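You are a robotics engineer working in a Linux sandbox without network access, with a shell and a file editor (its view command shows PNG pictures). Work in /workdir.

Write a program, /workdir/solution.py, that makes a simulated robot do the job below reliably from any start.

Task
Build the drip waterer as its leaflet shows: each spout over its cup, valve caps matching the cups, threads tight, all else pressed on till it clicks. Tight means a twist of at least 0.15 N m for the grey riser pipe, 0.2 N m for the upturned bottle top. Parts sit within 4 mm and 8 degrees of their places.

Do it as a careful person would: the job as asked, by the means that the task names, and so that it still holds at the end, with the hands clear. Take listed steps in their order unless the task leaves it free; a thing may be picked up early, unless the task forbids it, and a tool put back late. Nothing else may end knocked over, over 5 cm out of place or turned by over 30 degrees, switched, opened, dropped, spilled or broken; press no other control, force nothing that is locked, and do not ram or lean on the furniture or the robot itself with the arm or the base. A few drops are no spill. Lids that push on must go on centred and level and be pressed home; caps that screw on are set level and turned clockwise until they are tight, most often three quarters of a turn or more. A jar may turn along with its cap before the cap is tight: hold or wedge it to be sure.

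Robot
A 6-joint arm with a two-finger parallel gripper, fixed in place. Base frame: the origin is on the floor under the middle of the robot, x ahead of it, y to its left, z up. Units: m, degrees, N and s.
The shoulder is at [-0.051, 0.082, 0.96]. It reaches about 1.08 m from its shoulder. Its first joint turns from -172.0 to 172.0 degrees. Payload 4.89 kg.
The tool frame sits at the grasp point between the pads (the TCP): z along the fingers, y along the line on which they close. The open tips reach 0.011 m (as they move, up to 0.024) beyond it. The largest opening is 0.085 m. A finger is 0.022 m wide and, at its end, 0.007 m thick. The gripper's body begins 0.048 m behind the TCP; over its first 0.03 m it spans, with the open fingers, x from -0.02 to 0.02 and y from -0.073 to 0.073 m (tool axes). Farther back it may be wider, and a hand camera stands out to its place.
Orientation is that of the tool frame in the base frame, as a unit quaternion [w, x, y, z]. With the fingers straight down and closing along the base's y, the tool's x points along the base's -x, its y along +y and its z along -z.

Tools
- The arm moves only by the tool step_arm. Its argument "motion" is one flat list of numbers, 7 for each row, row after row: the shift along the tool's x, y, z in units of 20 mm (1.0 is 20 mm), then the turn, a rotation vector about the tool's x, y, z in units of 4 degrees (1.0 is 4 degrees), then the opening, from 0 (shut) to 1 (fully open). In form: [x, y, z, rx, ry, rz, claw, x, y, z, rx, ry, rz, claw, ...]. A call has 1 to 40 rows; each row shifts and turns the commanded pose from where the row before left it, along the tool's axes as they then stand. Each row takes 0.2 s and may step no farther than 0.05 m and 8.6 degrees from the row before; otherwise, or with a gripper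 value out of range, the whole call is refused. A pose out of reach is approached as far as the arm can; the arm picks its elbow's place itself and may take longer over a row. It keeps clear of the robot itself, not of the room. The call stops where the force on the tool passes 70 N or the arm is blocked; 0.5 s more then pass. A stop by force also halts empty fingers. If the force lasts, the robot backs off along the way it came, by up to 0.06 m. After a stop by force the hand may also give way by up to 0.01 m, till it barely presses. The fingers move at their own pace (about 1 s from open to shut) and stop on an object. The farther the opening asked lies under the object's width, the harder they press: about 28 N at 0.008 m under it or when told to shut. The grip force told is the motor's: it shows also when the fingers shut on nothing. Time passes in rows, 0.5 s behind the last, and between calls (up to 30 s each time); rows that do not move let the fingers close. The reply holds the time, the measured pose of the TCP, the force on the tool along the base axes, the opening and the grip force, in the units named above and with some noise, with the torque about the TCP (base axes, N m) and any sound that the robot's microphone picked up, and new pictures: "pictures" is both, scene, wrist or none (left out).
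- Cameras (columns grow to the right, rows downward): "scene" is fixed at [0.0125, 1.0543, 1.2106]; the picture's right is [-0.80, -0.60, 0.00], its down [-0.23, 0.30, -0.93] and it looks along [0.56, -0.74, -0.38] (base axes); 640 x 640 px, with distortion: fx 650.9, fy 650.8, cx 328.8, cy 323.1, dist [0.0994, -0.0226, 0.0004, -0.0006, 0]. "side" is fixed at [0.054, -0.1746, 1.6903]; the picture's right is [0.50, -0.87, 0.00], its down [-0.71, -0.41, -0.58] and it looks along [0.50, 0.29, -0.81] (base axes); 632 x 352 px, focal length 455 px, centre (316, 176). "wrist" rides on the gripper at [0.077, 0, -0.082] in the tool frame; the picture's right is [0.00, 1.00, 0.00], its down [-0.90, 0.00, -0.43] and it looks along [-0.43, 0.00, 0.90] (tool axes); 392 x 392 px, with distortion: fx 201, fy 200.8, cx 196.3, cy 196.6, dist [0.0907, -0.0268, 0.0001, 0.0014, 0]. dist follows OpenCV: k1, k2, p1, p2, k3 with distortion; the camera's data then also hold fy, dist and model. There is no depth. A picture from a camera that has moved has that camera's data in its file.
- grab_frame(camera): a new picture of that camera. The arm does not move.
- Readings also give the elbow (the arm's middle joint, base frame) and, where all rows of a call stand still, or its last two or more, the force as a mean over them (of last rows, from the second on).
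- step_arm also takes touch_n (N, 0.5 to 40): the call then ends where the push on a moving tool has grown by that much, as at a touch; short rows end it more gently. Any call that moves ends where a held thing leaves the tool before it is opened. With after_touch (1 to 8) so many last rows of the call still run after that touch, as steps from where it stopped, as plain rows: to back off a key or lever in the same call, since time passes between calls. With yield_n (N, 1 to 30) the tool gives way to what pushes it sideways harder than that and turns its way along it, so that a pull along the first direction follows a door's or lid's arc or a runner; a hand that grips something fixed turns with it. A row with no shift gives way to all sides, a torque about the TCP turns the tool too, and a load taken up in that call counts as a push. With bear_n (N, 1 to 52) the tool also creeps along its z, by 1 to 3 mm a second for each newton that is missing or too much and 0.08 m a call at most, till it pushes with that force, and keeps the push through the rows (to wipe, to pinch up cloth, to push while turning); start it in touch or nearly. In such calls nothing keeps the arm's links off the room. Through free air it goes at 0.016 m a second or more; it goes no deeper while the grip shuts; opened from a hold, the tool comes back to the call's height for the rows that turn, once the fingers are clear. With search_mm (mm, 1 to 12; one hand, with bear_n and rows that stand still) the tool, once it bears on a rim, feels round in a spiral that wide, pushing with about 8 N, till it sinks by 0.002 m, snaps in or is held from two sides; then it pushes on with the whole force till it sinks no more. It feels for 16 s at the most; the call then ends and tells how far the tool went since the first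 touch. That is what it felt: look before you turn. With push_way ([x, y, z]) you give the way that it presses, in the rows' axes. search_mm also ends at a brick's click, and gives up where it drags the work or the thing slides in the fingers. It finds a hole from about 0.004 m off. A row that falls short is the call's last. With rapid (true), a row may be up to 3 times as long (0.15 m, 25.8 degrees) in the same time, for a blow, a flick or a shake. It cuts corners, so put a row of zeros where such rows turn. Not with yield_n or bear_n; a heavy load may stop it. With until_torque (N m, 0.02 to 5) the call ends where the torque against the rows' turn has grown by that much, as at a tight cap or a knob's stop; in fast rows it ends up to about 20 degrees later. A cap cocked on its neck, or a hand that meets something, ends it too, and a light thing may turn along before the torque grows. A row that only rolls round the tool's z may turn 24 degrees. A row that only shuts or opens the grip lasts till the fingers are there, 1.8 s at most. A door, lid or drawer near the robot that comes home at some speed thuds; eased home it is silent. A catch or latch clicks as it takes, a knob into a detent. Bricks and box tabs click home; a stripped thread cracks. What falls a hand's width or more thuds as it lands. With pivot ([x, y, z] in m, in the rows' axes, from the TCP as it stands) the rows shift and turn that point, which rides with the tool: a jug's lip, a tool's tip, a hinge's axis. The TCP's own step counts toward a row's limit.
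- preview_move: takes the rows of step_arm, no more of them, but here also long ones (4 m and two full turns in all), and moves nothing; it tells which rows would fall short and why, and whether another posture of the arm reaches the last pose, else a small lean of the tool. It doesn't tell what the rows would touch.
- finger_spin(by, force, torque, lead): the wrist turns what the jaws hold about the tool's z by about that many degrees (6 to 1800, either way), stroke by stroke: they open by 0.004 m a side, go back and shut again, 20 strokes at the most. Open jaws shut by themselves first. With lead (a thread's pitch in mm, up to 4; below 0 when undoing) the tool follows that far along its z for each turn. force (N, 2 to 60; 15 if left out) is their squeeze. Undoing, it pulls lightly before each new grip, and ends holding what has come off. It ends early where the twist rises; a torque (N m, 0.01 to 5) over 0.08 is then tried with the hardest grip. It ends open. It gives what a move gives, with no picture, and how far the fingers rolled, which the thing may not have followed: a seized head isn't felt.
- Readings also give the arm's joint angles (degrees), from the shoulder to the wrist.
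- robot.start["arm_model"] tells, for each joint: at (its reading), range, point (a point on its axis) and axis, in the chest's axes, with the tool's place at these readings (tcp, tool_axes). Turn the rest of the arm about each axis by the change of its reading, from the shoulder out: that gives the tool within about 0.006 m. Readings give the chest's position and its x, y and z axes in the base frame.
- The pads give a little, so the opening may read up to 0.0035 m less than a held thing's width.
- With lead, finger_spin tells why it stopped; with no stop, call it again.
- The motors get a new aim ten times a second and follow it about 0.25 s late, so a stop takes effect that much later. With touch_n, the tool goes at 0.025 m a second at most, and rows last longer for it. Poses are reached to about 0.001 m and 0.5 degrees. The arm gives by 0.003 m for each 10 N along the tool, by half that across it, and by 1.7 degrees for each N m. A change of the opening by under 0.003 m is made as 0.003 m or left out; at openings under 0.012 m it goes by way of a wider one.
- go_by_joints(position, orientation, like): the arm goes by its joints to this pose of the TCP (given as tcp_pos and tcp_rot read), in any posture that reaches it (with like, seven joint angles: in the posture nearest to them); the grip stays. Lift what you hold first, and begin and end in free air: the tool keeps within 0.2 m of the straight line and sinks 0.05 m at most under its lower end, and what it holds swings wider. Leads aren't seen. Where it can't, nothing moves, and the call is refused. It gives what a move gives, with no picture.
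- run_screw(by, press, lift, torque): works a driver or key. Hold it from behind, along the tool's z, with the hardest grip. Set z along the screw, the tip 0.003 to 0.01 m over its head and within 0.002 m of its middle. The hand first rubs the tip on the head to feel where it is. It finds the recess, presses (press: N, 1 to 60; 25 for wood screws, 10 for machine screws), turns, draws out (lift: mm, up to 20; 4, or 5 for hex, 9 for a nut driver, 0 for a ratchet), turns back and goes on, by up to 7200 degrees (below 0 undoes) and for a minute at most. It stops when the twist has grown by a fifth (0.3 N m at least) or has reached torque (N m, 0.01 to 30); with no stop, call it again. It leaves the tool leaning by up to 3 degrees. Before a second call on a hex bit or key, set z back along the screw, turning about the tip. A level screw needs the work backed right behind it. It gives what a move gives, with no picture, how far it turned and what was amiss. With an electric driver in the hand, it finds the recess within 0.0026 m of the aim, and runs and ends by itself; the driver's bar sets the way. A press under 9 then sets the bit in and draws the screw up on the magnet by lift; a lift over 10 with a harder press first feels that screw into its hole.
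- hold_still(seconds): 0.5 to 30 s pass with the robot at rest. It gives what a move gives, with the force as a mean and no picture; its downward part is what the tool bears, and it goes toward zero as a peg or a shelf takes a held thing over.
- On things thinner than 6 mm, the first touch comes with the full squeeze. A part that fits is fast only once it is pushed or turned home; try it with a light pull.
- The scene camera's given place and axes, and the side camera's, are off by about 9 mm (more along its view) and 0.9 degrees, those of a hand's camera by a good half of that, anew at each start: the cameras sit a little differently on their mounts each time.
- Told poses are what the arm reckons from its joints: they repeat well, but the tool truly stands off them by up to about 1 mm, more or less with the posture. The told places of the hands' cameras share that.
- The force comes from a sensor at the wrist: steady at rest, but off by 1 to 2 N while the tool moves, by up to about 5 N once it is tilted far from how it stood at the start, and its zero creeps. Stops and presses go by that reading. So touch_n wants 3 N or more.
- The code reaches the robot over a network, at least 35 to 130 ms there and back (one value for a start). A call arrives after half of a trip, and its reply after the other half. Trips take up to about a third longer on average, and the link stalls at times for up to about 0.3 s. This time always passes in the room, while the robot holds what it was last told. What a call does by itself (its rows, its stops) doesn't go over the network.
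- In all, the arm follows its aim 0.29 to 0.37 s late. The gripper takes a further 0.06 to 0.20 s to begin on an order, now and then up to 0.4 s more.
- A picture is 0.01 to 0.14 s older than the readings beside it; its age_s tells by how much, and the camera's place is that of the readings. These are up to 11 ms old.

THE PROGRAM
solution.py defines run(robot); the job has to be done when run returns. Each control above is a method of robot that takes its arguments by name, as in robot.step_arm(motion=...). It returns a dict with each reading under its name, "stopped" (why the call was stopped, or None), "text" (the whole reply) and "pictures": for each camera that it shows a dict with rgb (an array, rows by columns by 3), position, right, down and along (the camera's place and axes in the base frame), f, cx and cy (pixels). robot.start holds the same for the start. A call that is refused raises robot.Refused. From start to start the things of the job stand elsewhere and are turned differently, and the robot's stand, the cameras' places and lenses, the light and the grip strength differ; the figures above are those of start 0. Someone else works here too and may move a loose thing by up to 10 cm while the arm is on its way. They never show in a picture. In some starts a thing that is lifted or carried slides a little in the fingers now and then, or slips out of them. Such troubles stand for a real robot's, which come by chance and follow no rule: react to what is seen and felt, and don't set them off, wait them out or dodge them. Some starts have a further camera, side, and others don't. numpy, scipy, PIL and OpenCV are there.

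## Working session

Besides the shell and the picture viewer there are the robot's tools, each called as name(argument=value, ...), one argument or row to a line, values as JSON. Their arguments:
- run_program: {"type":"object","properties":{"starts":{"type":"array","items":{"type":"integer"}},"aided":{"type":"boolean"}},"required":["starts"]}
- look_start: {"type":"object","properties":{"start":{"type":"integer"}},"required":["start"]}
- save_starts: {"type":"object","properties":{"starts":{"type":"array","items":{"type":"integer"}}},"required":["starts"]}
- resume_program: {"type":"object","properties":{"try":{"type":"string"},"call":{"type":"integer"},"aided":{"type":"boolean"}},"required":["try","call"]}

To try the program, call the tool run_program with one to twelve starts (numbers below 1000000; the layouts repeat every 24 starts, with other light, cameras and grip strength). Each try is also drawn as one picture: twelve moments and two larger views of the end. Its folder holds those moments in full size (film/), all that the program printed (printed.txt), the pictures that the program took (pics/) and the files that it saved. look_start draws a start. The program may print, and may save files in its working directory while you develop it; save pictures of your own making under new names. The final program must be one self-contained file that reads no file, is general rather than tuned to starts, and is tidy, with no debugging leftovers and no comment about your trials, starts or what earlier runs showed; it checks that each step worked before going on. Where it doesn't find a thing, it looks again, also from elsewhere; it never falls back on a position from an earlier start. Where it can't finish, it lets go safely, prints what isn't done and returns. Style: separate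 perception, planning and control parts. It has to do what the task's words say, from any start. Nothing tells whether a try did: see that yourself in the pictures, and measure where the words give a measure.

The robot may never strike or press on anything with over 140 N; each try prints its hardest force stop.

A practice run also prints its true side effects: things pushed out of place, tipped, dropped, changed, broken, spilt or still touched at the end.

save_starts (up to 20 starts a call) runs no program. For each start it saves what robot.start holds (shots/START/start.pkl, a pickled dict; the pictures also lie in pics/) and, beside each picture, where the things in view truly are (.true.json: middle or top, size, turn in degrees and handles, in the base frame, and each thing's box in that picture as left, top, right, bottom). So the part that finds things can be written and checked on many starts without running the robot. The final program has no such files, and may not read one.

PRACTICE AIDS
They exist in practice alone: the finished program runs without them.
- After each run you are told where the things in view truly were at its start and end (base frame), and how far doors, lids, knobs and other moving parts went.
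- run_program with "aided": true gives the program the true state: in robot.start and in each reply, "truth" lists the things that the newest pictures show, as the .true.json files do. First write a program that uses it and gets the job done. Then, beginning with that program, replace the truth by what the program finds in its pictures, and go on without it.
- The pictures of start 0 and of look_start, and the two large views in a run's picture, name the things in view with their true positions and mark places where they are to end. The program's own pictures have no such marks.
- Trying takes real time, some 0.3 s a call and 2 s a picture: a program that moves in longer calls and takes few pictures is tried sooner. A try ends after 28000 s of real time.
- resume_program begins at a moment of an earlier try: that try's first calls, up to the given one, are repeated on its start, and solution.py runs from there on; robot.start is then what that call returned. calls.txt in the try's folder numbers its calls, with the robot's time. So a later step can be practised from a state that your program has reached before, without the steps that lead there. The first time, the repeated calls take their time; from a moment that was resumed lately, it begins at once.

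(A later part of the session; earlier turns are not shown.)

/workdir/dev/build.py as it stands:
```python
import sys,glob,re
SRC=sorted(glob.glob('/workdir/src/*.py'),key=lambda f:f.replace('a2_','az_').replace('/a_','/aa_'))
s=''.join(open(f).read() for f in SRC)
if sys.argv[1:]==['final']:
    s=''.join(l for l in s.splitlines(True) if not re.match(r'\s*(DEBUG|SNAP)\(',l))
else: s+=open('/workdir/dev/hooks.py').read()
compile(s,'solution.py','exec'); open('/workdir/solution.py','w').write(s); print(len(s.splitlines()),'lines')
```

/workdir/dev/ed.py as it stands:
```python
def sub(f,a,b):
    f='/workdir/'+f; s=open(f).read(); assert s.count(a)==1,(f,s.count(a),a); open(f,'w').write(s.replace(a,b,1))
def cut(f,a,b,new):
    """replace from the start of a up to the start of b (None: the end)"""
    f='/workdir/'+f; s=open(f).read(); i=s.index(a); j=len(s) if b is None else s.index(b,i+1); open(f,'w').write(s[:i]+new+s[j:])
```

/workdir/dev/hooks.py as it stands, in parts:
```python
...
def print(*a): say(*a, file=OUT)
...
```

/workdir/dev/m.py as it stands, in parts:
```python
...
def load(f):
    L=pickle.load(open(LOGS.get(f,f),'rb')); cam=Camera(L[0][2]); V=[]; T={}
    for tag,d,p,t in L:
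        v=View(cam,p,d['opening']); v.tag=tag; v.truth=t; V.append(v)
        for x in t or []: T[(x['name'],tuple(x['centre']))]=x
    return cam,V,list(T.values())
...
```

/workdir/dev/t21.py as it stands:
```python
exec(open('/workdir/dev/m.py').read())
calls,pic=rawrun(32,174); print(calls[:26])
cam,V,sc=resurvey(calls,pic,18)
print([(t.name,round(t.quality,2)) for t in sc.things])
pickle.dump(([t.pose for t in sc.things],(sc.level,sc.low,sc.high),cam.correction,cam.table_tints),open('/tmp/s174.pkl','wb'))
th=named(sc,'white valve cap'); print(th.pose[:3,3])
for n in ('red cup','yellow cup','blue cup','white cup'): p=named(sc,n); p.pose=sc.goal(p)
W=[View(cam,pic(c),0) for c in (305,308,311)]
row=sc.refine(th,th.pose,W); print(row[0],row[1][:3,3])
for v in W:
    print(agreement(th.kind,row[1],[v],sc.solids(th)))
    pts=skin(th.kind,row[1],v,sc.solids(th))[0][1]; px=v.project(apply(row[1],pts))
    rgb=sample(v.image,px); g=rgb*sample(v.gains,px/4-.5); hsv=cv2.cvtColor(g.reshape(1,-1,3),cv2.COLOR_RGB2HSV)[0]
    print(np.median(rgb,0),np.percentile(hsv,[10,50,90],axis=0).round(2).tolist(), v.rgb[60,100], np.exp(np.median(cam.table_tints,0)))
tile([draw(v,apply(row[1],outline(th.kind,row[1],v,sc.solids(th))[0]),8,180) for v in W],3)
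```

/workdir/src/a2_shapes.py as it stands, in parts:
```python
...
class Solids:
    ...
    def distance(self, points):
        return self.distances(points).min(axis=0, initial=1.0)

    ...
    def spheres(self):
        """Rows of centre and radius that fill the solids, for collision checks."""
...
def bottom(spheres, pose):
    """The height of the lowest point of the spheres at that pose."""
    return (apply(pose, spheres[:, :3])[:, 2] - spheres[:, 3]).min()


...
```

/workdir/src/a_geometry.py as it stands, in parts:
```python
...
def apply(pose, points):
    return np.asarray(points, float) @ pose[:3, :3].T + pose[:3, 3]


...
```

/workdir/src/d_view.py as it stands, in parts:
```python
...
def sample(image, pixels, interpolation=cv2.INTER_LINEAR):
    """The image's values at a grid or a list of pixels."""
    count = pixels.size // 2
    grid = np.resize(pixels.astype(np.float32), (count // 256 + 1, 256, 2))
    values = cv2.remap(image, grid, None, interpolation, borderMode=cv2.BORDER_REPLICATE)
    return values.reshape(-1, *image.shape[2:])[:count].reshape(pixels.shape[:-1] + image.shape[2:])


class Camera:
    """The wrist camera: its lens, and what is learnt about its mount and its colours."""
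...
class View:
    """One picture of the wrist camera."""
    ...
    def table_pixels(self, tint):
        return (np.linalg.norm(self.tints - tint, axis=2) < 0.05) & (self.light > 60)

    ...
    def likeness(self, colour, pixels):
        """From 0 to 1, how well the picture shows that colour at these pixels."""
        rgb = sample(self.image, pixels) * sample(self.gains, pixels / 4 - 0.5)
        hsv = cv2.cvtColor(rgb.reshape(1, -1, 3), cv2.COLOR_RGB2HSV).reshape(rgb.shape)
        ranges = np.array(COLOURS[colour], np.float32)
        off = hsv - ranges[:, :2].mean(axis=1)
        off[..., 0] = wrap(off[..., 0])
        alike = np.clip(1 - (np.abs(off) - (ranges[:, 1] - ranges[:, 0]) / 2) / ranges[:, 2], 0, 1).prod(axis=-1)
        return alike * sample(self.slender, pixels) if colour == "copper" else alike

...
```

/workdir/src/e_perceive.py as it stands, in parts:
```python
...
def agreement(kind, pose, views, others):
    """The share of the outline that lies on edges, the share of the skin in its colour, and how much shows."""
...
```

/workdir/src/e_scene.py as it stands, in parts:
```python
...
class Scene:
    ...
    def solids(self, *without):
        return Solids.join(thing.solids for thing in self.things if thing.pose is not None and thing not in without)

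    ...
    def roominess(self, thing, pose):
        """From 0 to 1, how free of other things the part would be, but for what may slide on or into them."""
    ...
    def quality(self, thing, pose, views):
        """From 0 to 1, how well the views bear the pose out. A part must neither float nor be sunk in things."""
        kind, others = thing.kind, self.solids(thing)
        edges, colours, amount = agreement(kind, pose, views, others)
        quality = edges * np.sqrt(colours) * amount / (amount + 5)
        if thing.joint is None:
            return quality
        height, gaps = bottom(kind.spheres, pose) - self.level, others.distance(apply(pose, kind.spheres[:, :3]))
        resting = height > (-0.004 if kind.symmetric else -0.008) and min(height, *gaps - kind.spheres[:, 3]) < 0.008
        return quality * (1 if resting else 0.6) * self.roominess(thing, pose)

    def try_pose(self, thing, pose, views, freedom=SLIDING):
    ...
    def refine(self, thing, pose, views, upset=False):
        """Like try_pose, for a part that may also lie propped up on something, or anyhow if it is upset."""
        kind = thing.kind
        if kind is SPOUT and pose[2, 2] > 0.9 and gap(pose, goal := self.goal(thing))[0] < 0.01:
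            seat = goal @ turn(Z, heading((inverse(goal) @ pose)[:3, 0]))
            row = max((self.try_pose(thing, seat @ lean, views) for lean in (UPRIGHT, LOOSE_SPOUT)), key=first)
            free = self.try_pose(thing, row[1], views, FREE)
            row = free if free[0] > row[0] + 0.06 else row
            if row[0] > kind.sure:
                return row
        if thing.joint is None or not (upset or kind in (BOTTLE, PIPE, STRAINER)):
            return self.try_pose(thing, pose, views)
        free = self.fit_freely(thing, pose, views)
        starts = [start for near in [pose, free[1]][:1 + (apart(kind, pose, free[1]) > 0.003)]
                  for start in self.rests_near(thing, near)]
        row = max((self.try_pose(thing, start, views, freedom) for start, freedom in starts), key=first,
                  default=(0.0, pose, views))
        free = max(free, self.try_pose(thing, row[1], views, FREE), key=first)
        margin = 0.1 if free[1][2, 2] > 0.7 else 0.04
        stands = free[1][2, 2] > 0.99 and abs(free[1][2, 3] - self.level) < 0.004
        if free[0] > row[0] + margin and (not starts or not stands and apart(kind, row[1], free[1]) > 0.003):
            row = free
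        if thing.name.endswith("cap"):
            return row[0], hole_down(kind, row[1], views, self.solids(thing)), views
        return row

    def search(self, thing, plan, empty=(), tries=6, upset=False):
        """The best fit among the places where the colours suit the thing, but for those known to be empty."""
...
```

View /workdir/v/a.png

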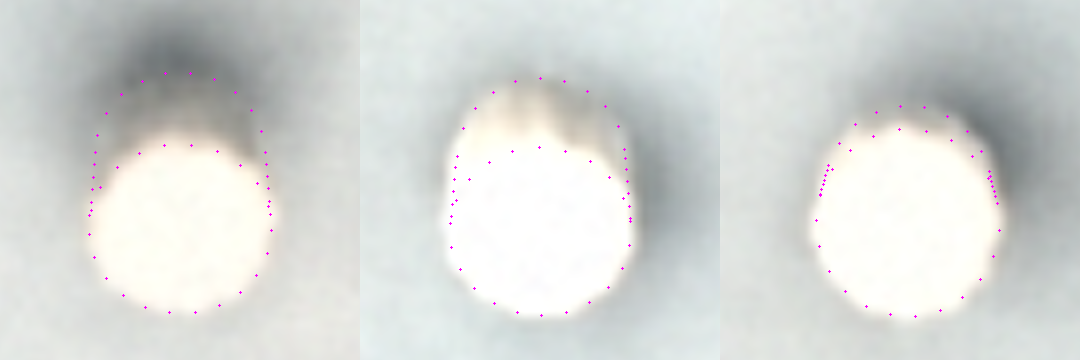

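```bash
cd /workdir; python - <<'EOF'
exec(open('dev/ed.py').read())
sub('src/d_view.py','''        rgb = sample(self.image, pixels) * sample(self.gains, pixels / 4 - 0.5)
''','''        raw = sample(self.image, pixels)
        rgb = raw * sample(self.gains, pixels / 4 - 0.5)
        if colour == "white":  # an overexposed channel may really be as bright as any
            rgb += np.clip((raw - 246) / 6, 0, 1) * (rgb.max(axis=-1, keepdims=True) - rgb)
''')
sub('src/e_scene.py','''        kind, others = thing.kind, self.solids(thing)
        edges, colours, amount = agreement(kind, pose, views, others)
''','''        kind = thing.kind
        edges, colours, amount = agreement(kind, pose, views, self.solids(thing))
''')
sub('src/e_scene.py','''        height, gaps = bottom(kind.spheres, pose) - self.level, others.distance(apply(pose, kind.spheres[:, :3]))
        resting = height > (-0.004 if kind.symmetric else -0.008) and min(height, *gaps - kind.spheres[:, 3]) < 0.008
        return quality * (1 if resting else 0.6) * self.roominess(thing, pose)
''','''        height = bottom(kind.spheres, pose) - self.level
        gaps = self.solids(thing, self.leaflet).distance(apply(pose, kind.spheres[:, :3])) - kind.spheres[:, 3]
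        is_borne = height > (-0.004 if kind.symmetric else -0.008) and min(height, *gaps) < 0.008
        return quality * (1 if is_borne else 0.6) * self.roominess(thing, pose)
''')
EOF
python dev/t21.py | cut -c1-900 | sed 's/np.float..//g'; ls shots | wc -l; du -sh shots runs; df -h /workdir | tail -1
```

```text
[5, 8, 11, 14, 17, 20, 23, 26, 29, 32, 35, 38, 41, 44, 47, 50, 53, 56, 59, 62, 65, 68, 71, 74, 77, 80]
[('base', (0.67)), ('leaflet', (0.62)), ('spout rack', (0.84)), ('block', (0.81)), ('red cup', (0.61)), ('yellow cup', (0.49)), ('blue cup', (0.64)), ('white cup', (0.53)), ('red valve cap', (0.79)), ('yellow valve cap', (0.7)), ('blue valve cap', (0.82)), ('white valve cap', (0.69)), ("red cup's spout", (0.41)), ("yellow cup's spout", (0.45)), ("blue cup's spout", (0.45)), ("white cup's spout", (0.44)), ('drain cap', (0.58)), ('riser pipe', (0.65)), ('strainer', (0.52)), ('bottle top', (0.75)), ('lid', (0.79))]
[0.5853 0.6022 0.7201]
0.7065113600166568 [0.5853 0.6025 0.7201]
((0.642030418842753), (1.0), (38.0))
[254.3008 252.8725 243.6218] [[208.24, 0.12, 0.9], [209.47, 0.14, 0.92], [210.66, 0.15, 0.93]] [217 225 222] [0.968  1.     0.9939]
((0.7366834721499417), (1.0), (37.99999999999999))
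[254.4856 254.5519 254.0792] [[214.22, 0.18, 0.91], [214.79, 0.18, 0.91], [215.07, 0.18, 0.92]] [244 248 247] [0.968  1.     0.9939]
((0.8351361552866189), (1.0), (37.6))
[254.4768 254.1501 249.0797] [[209.49, 0.15, 0.92], [211.58, 0.16, 0.93], [212.61, 0.17, 0.94]] [226 230 227] [0.968  1.     0.9939]
24
82M	shots
15G	runs
/dev/vda        252G   16G   66G  20% /
```

save_starts(
  starts=[1000,1001,1002,1003,1004,1005,1006,1007,1008,1009,1010,1011,1012,1013,1014,1015,1016,1017,1018,1019],
)

```text
shots/1000: start.pkl, pics/000_scene.true.json, pics/000_wrist.true.json, pics/000_side.true.json
shots/1001: start.pkl, pics/000_scene.true.json, pics/000_wrist.true.json, pics/000_side.true.json
shots/1002: start.pkl, pics/000_scene.true.json, pics/000_wrist.true.json, pics/000_side.true.json
shots/1003: start.pkl, pics/000_scene.true.json, pics/000_wrist.true.json, pics/000_side.true.json
shots/1004: start.pkl, pics/000_scene.true.json, pics/000_wrist.true.json, pics/000_side.true.json
shots/1005: start.pkl, pics/000_scene.true.json, pics/000_wrist.true.json, pics/000_side.true.json
shots/1006: start.pkl, pics/000_scene.true.json, pics/000_wrist.true.json, pics/000_side.true.json
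shots/1007: start.pkl, pics/000_scene.true.json, pics/000_wrist.true.json, pics/000_side.true.json
shots/1008: start.pkl, pics/000_scene.true.json, pics/000_wrist.true.json, pics/000_side.true.json
shots/1009: start.pkl, pics/000_scene.true.json, pics/000_wrist.true.json, pics/000_side.true.json
shots/1010: start.pkl, pics/000_scene.true.json, pics/000_wrist.true.json, pics/000_side.true.json
shots/1011: start.pkl, pics/000_scene.true.json, pics/000_wrist.true.json, pics/000_side.true.json
shots/1012: start.pkl, pics/000_scene.true.json, pics/000_wrist.true.json, pics/000_side.true.json
shots/1013: start.pkl, pics/000_scene.true.json, pics/000_wrist.true.json, pics/000_side.true.json
shots/1014: start.pkl, pics/000_scene.true.json, pics/000_wrist.true.json, pics/000_side.true.json
shots/1015: start.pkl, pics/000_scene.true.json, pics/000_wrist.true.json, pics/000_side.true.json
shots/1016: start.pkl, pics/000_scene.true.json, pics/000_wrist.true.json, pics/000_side.true.json
shots/1017: start.pkl, pics/000_scene.true.json, pics/000_wrist.true.json, pics/000_side.true.json
shots/1018: start.pkl, pics/000_scene.true.json, pics/000_wrist.true.json, pics/000_side.true.json
shots/1019: start.pkl, pics/000_scene.true.json, pics/000_wrist.true.json, pics/000_side.true.json
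```

save_starts(
  starts=[1020,1021,1022,1023,1024,1025,1026,1027,1028,1029,1030,1031,1032,1033,1034,1035,1036,1037,1038,1039],
)

```text
shots/1020: start.pkl, pics/000_scene.true.json, pics/000_wrist.true.json, pics/000_side.true.json
shots/1021: start.pkl, pics/000_scene.true.json, pics/000_wrist.true.json, pics/000_side.true.json
shots/1022: start.pkl, pics/000_scene.true.json, pics/000_wrist.true.json, pics/000_side.true.json
shots/1023: start.pkl, pics/000_scene.true.json, pics/000_wrist.true.json, pics/000_side.true.json
shots/1024: start.pkl, pics/000_scene.true.json, pics/000_wrist.true.json, pics/000_side.true.json
shots/1025: start.pkl, pics/000_scene.true.json, pics/000_wrist.true.json, pics/000_side.true.json
shots/1026: start.pkl, pics/000_scene.true.json, pics/000_wrist.true.json, pics/000_side.true.json
shots/1027: start.pkl, pics/000_scene.true.json, pics/000_wrist.true.json, pics/000_side.true.json
shots/1028: start.pkl, pics/000_scene.true.json, pics/000_wrist.true.json, pics/000_side.true.json
shots/1029: start.pkl, pics/000_scene.true.json, pics/000_wrist.true.json, pics/000_side.true.json
shots/1030: start.pkl, pics/000_scene.true.json, pics/000_wrist.true.json, pics/000_side.true.json
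shots/1031: start.pkl, pics/000_scene.true.json, pics/000_wrist.true.json, pics/000_side.true.json
shots/1032: start.pkl, pics/000_scene.true.json, pics/000_wrist.true.json, pics/000_side.true.json
shots/1033: start.pkl, pics/000_scene.true.json, pics/000_wrist.true.json, pics/000_side.true.json
shots/1034: start.pkl, pics/000_scene.true.json, pics/000_wrist.true.json, pics/000_side.true.json
shots/1035: start.pkl, pics/000_scene.true.json, pics/000_wrist.true.json, pics/000_side.true.json
shots/1036: start.pkl, pics/000_scene.true.json, pics/000_wrist.true.json, pics/000_side.true.json
shots/1037: start.pkl, pics/000_scene.true.json, pics/000_wrist.true.json, pics/000_side.true.json
shots/1038: start.pkl, pics/000_scene.true.json, pics/000_wrist.true.json, pics/000_side.true.json
shots/1039: start.pkl, pics/000_scene.true.json, pics/000_wrist.true.json, pics/000_side.true.json
```

save_starts(
  starts=[1040,1041,1042,1043,1044,1045,1046,1047,1048,1049,1050,1051,1052,1053,1054,1055,1056,1057,1058,1059],
)

```text
shots/1040: start.pkl, pics/000_scene.true.json, pics/000_wrist.true.json, pics/000_side.true.json
shots/1041: start.pkl, pics/000_scene.true.json, pics/000_wrist.true.json, pics/000_side.true.json
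shots/1042: start.pkl, pics/000_scene.true.json, pics/000_wrist.true.json, pics/000_side.true.json
shots/1043: start.pkl, pics/000_scene.true.json, pics/000_wrist.true.json, pics/000_side.true.json
shots/1044: start.pkl, pics/000_scene.true.json, pics/000_wrist.true.json, pics/000_side.true.json
shots/1045: start.pkl, pics/000_scene.true.json, pics/000_wrist.true.json, pics/000_side.true.json
shots/1046: start.pkl, pics/000_scene.true.json, pics/000_wrist.true.json, pics/000_side.true.json
shots/1047: start.pkl, pics/000_scene.true.json, pics/000_wrist.true.json, pics/000_side.true.json
shots/1048: start.pkl, pics/000_scene.true.json, pics/000_wrist.true.json, pics/000_side.true.json
shots/1049: start.pkl, pics/000_scene.true.json, pics/000_wrist.true.json, pics/000_side.true.json
shots/1050: start.pkl, pics/000_scene.true.json, pics/000_wrist.true.json, pics/000_side.true.json
shots/1051: start.pkl, pics/000_scene.true.json, pics/000_wrist.true.json, pics/000_side.true.json
shots/1052: start.pkl, pics/000_scene.true.json, pics/000_wrist.true.json, pics/000_side.true.json
shots/1053: start.pkl, pics/000_scene.true.json, pics/000_wrist.true.json, pics/000_side.true.json
shots/1054: start.pkl, pics/000_scene.true.json, pics/000_wrist.true.json, pics/000_side.true.json
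shots/1055: start.pkl, pics/000_scene.true.json, pics/000_wrist.true.json, pics/000_side.true.json
shots/1056: start.pkl, pics/000_scene.true.json, pics/000_wrist.true.json, pics/000_side.true.json
shots/1057: start.pkl, pics/000_scene.true.json, pics/000_wrist.true.json, pics/000_side.true.json
shots/1058: start.pkl, pics/000_scene.true.json, pics/000_wrist.true.json, pics/000_side.true.json
shots/1059: start.pkl, pics/000_scene.true.json, pics/000_wrist.true.json, pics/000_side.true.json
```

save_starts(
  starts=[1060,1061,1062,1063,1064,1065,1066,1067,1068,1069,1070,1071,1072,1073,1074,1075,1076,1077,1078,1079],
)

```text
shots/1060: start.pkl, pics/000_scene.true.json, pics/000_wrist.true.json, pics/000_side.true.json
shots/1061: start.pkl, pics/000_scene.true.json, pics/000_wrist.true.json, pics/000_side.true.json
shots/1062: start.pkl, pics/000_scene.true.json, pics/000_wrist.true.json, pics/000_side.true.json
shots/1063: start.pkl, pics/000_scene.true.json, pics/000_wrist.true.json, pics/000_side.true.json
shots/1064: start.pkl, pics/000_scene.true.json, pics/000_wrist.true.json, pics/000_side.true.json
shots/1065: start.pkl, pics/000_scene.true.json, pics/000_wrist.true.json, pics/000_side.true.json
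shots/1066: start.pkl, pics/000_scene.true.json, pics/000_wrist.true.json, pics/000_side.true.json
shots/1067: start.pkl, pics/000_scene.true.json, pics/000_wrist.true.json, pics/000_side.true.json
shots/1068: start.pkl, pics/000_scene.true.json, pics/000_wrist.true.json, pics/000_side.true.json
shots/1069: start.pkl, pics/000_scene.true.json, pics/000_wrist.true.json, pics/000_side.true.json
shots/1070: start.pkl, pics/000_scene.true.json, pics/000_wrist.true.json, pics/000_side.true.json
shots/1071: start.pkl, pics/000_scene.true.json, pics/000_wrist.true.json, pics/000_side.true.json
shots/1072: start.pkl, pics/000_scene.true.json, pics/000_wrist.true.json, pics/000_side.true.json
shots/1073: start.pkl, pics/000_scene.true.json, pics/000_wrist.true.json, pics/000_side.true.json
shots/1074: start.pkl, pics/000_scene.true.json, pics/000_wrist.true.json, pics/000_side.true.json
shots/1075: start.pkl, pics/000_scene.true.json, pics/000_wrist.true.json, pics/000_side.true.json
shots/1076: start.pkl, pics/000_scene.true.json, pics/000_wrist.true.json, pics/000_side.true.json
shots/1077: start.pkl, pics/000_scene.true.json, pics/000_wrist.true.json, pics/000_side.true.json
shots/1078: start.pkl, pics/000_scene.true.json, pics/000_wrist.true.json, pics/000_side.true.json
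shots/1079: start.pkl, pics/000_scene.true.json, pics/000_wrist.true.json, pics/000_side.true.json
```

save_starts(
  starts=[1080,1081,1082,1083,1084,1085,1086,1087,1088,1089,1090,1091,1092,1093,1094,1095,1096,1097,1098,1099],
)

```text
shots/1080: start.pkl, pics/000_scene.true.json, pics/000_wrist.true.json, pics/000_side.true.json
shots/1081: start.pkl, pics/000_scene.true.json, pics/000_wrist.true.json, pics/000_side.true.json
shots/1082: start.pkl, pics/000_scene.true.json, pics/000_wrist.true.json, pics/000_side.true.json
shots/1083: start.pkl, pics/000_scene.true.json, pics/000_wrist.true.json, pics/000_side.true.json
shots/1084: start.pkl, pics/000_scene.true.json, pics/000_wrist.true.json, pics/000_side.true.json
shots/1085: start.pkl, pics/000_scene.true.json, pics/000_wrist.true.json, pics/000_side.true.json
shots/1086: start.pkl, pics/000_scene.true.json, pics/000_wrist.true.json, pics/000_side.true.json
shots/1087: start.pkl, pics/000_scene.true.json, pics/000_wrist.true.json, pics/000_side.true.json
shots/1088: start.pkl, pics/000_scene.true.json, pics/000_wrist.true.json, pics/000_side.true.json
shots/1089: start.pkl, pics/000_scene.true.json, pics/000_wrist.true.json, pics/000_side.true.json
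shots/1090: start.pkl, pics/000_scene.true.json, pics/000_wrist.true.json, pics/000_side.true.json
shots/1091: start.pkl, pics/000_scene.true.json, pics/000_wrist.true.json, pics/000_side.true.json
shots/1092: start.pkl, pics/000_scene.true.json, pics/000_wrist.true.json, pics/000_side.true.json
shots/1093: start.pkl, pics/000_scene.true.json, pics/000_wrist.true.json, pics/000_side.true.json
shots/1094: start.pkl, pics/000_scene.true.json, pics/000_wrist.true.json, pics/000_side.true.json
shots/1095: start.pkl, pics/000_scene.true.json, pics/000_wrist.true.json, pics/000_side.true.json
shots/1096: start.pkl, pics/000_scene.true.json, pics/000_wrist.true.json, pics/000_side.true.json
shots/1097: start.pkl, pics/000_scene.true.json, pics/000_wrist.true.json, pics/000_side.true.json
shots/1098: start.pkl, pics/000_scene.true.json, pics/000_wrist.true.json, pics/000_side.true.json
shots/1099: start.pkl, pics/000_scene.true.json, pics/000_wrist.true.json, pics/000_side.true.json
```

save_starts(
  starts=[1100,1101,1102,1103,1104,1105,1106,1107,1108,1109,1110,1111,1112,1113,1114,1115,1116,1117,1118,1119],
)

```text
shots/1100: start.pkl, pics/000_scene.true.json, pics/000_wrist.true.json, pics/000_side.true.json
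shots/1101: start.pkl, pics/000_scene.true.json, pics/000_wrist.true.json, pics/000_side.true.json
shots/1102: start.pkl, pics/000_scene.true.json, pics/000_wrist.true.json, pics/000_side.true.json
shots/1103: start.pkl, pics/000_scene.true.json, pics/000_wrist.true.json, pics/000_side.true.json
shots/1104: start.pkl, pics/000_scene.true.json, pics/000_wrist.true.json, pics/000_side.true.json
shots/1105: start.pkl, pics/000_scene.true.json, pics/000_wrist.true.json, pics/000_side.true.json
shots/1106: start.pkl, pics/000_scene.true.json, pics/000_wrist.true.json, pics/000_side.true.json
shots/1107: start.pkl, pics/000_scene.true.json, pics/000_wrist.true.json, pics/000_side.true.json
shots/1108: start.pkl, pics/000_scene.true.json, pics/000_wrist.true.json, pics/000_side.true.json
shots/1109: start.pkl, pics/000_scene.true.json, pics/000_wrist.true.json, pics/000_side.true.json
shots/1110: start.pkl, pics/000_scene.true.json, pics/000_wrist.true.json, pics/000_side.true.json
shots/1111: start.pkl, pics/000_scene.true.json, pics/000_wrist.true.json, pics/000_side.true.json
shots/1112: start.pkl, pics/000_scene.true.json, pics/000_wrist.true.json, pics/000_side.true.json
shots/1113: start.pkl, pics/000_scene.true.json, pics/000_wrist.true.json, pics/000_side.true.json
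shots/1114: start.pkl, pics/000_scene.true.json, pics/000_wrist.true.json, pics/000_side.true.json
shots/1115: start.pkl, pics/000_scene.true.json, pics/000_wrist.true.json, pics/000_side.true.json
shots/1116: start.pkl, pics/000_scene.true.json, pics/000_wrist.true.json, pics/000_side.true.json
shots/1117: start.pkl, pics/000_scene.true.json, pics/000_wrist.true.json, pics/000_side.true.json
shots/1118: start.pkl, pics/000_scene.true.json, pics/000_wrist.true.json, pics/000_side.true.json
shots/1119: start.pkl, pics/000_scene.true.json, pics/000_wrist.true.json, pics/000_side.true.json
```

```bash
cd /workdir; cat > dev/light.py <<'EOF'
exec(open('/workdir/dev/m.py').read())
import json,re
rows={}
for f in glob.glob('/workdir/runs/*/pics/000_wrist.png')+glob.glob('/workdir/shots/1???/pics/000_wrist.png'):
    n=int(re.search(r'(?:start|shots/)(\d+)',f).group(1))
    if n in rows or re.search('runs/03[34]',f): continue
    p=dict(json.load(open(f[:-3]+'json')),rgb=cv2.imread(f)[...,::-1].copy())
    if p['position'][2]<1.05: continue
    cam=Camera(p); v=View(cam,p,0.085); t=cam.table_tints[0]; m=v.table_pixels(t)
    g=p['rgb'][...,1].astype(np.float32); hp=np.abs(g-cv2.GaussianBlur(g,(0,0),1.0)); M=cv2.resize(cv2.erode(np.uint8(m),np.ones((3,3))),(392,392),interpolation=0)>0
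    sharp=np.percentile(np.abs(cv2.GaussianBlur(g,(0,0),.6)-cv2.GaussianBlur(g,(0,0),1.2)),99)/np.percentile(np.abs(cv2.GaussianBlur(g,(0,0),1.5)-cv2.GaussianBlur(g,(0,0),3)),99)
    rows[n]=(np.median(v.light[m]),t[2]-t[0],t[2]+t[0],np.median(hp[M]) if M.any() else 0,sharp,m.mean())
N=np.array(list(rows)); A=np.array([rows[n] for n in N])
print(len(N),'starts;',(N<1000).sum(),'run')
for k,name in enumerate(['light','blue-red','magenta','grain','sharp','share']):
    o=np.argsort(A[:,k]); print(name,'median %.2f'%np.median(A[:,k]),'low',['%d:%.2f'%(N[i],A[i,k]) for i in o[:7]],'high',['%d:%.2f'%(N[i],A[i,k]) for i in o[-7:]])
print(np.round(rows[174],2))
EOF
python dev/light.py
```

```text
214 starts; 102 run
light median 188.50 low ['1031:134.00', '1092:136.00', '1087:148.00', '1110:148.00', '1052:150.00', '140:151.00', '1036:151.00'] high ['1100:225.00', '1119:226.00', '1104:226.00', '1046:229.00', '1039:229.00', '168:236.00', '7:240.00']
blue-red median 0.17 low ['1116:-0.02', '1111:0.00', '36:0.02', '78:0.03', '174:0.03', '1068:0.07', '1076:0.07'] high ['77:0.28', '1031:0.28', '1083:0.29', '11:0.29', '1048:0.31', '67:0.34', '1108:0.35']
magenta median -0.05 low ['1015:-0.13', '1048:-0.11', '129:-0.10', '96:-0.10', '1104:-0.10', '116:-0.09', '67:-0.09'] high ['53:0.00', '1080:0.00', '1068:0.00', '1076:0.00', '1107:0.00', '119:0.02', '1116:0.05']
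grain median 0.71 low ['1031:0.39', '1033:0.39', '150:0.39', '1083:0.39', '73:0.40', '127:0.41', '173:0.41'] high ['1062:1.28', '66:1.28', '1005:1.28', '163:1.31', '0:1.31', '159:1.31', '1119:1.32']
sharp median 0.63 low ['6:0.42', '2:0.43', '1026:0.45', '1110:0.45', '63:0.46', '1062:0.46', '1093:0.47'] high ['1105:0.81', '1101:0.81', '138:0.82', '1048:0.82', '171:0.83', '130:0.86', '68:2.15']
share median 0.37 low ['1046:0.16', '1119:0.16', '159:0.16', '7:0.17', '1080:0.18', '133:0.19', '1085:0.19'] high ['116:0.51', '21:0.51', '1109:0.52', '1099:0.52', '36:0.53', '1000:0.54', '108:0.55']
[214.     0.03  -0.04   0.78   0.56   0.44]
```

```bash
cd /workdir; python dev/build.py
```

```text
2454 lines
```

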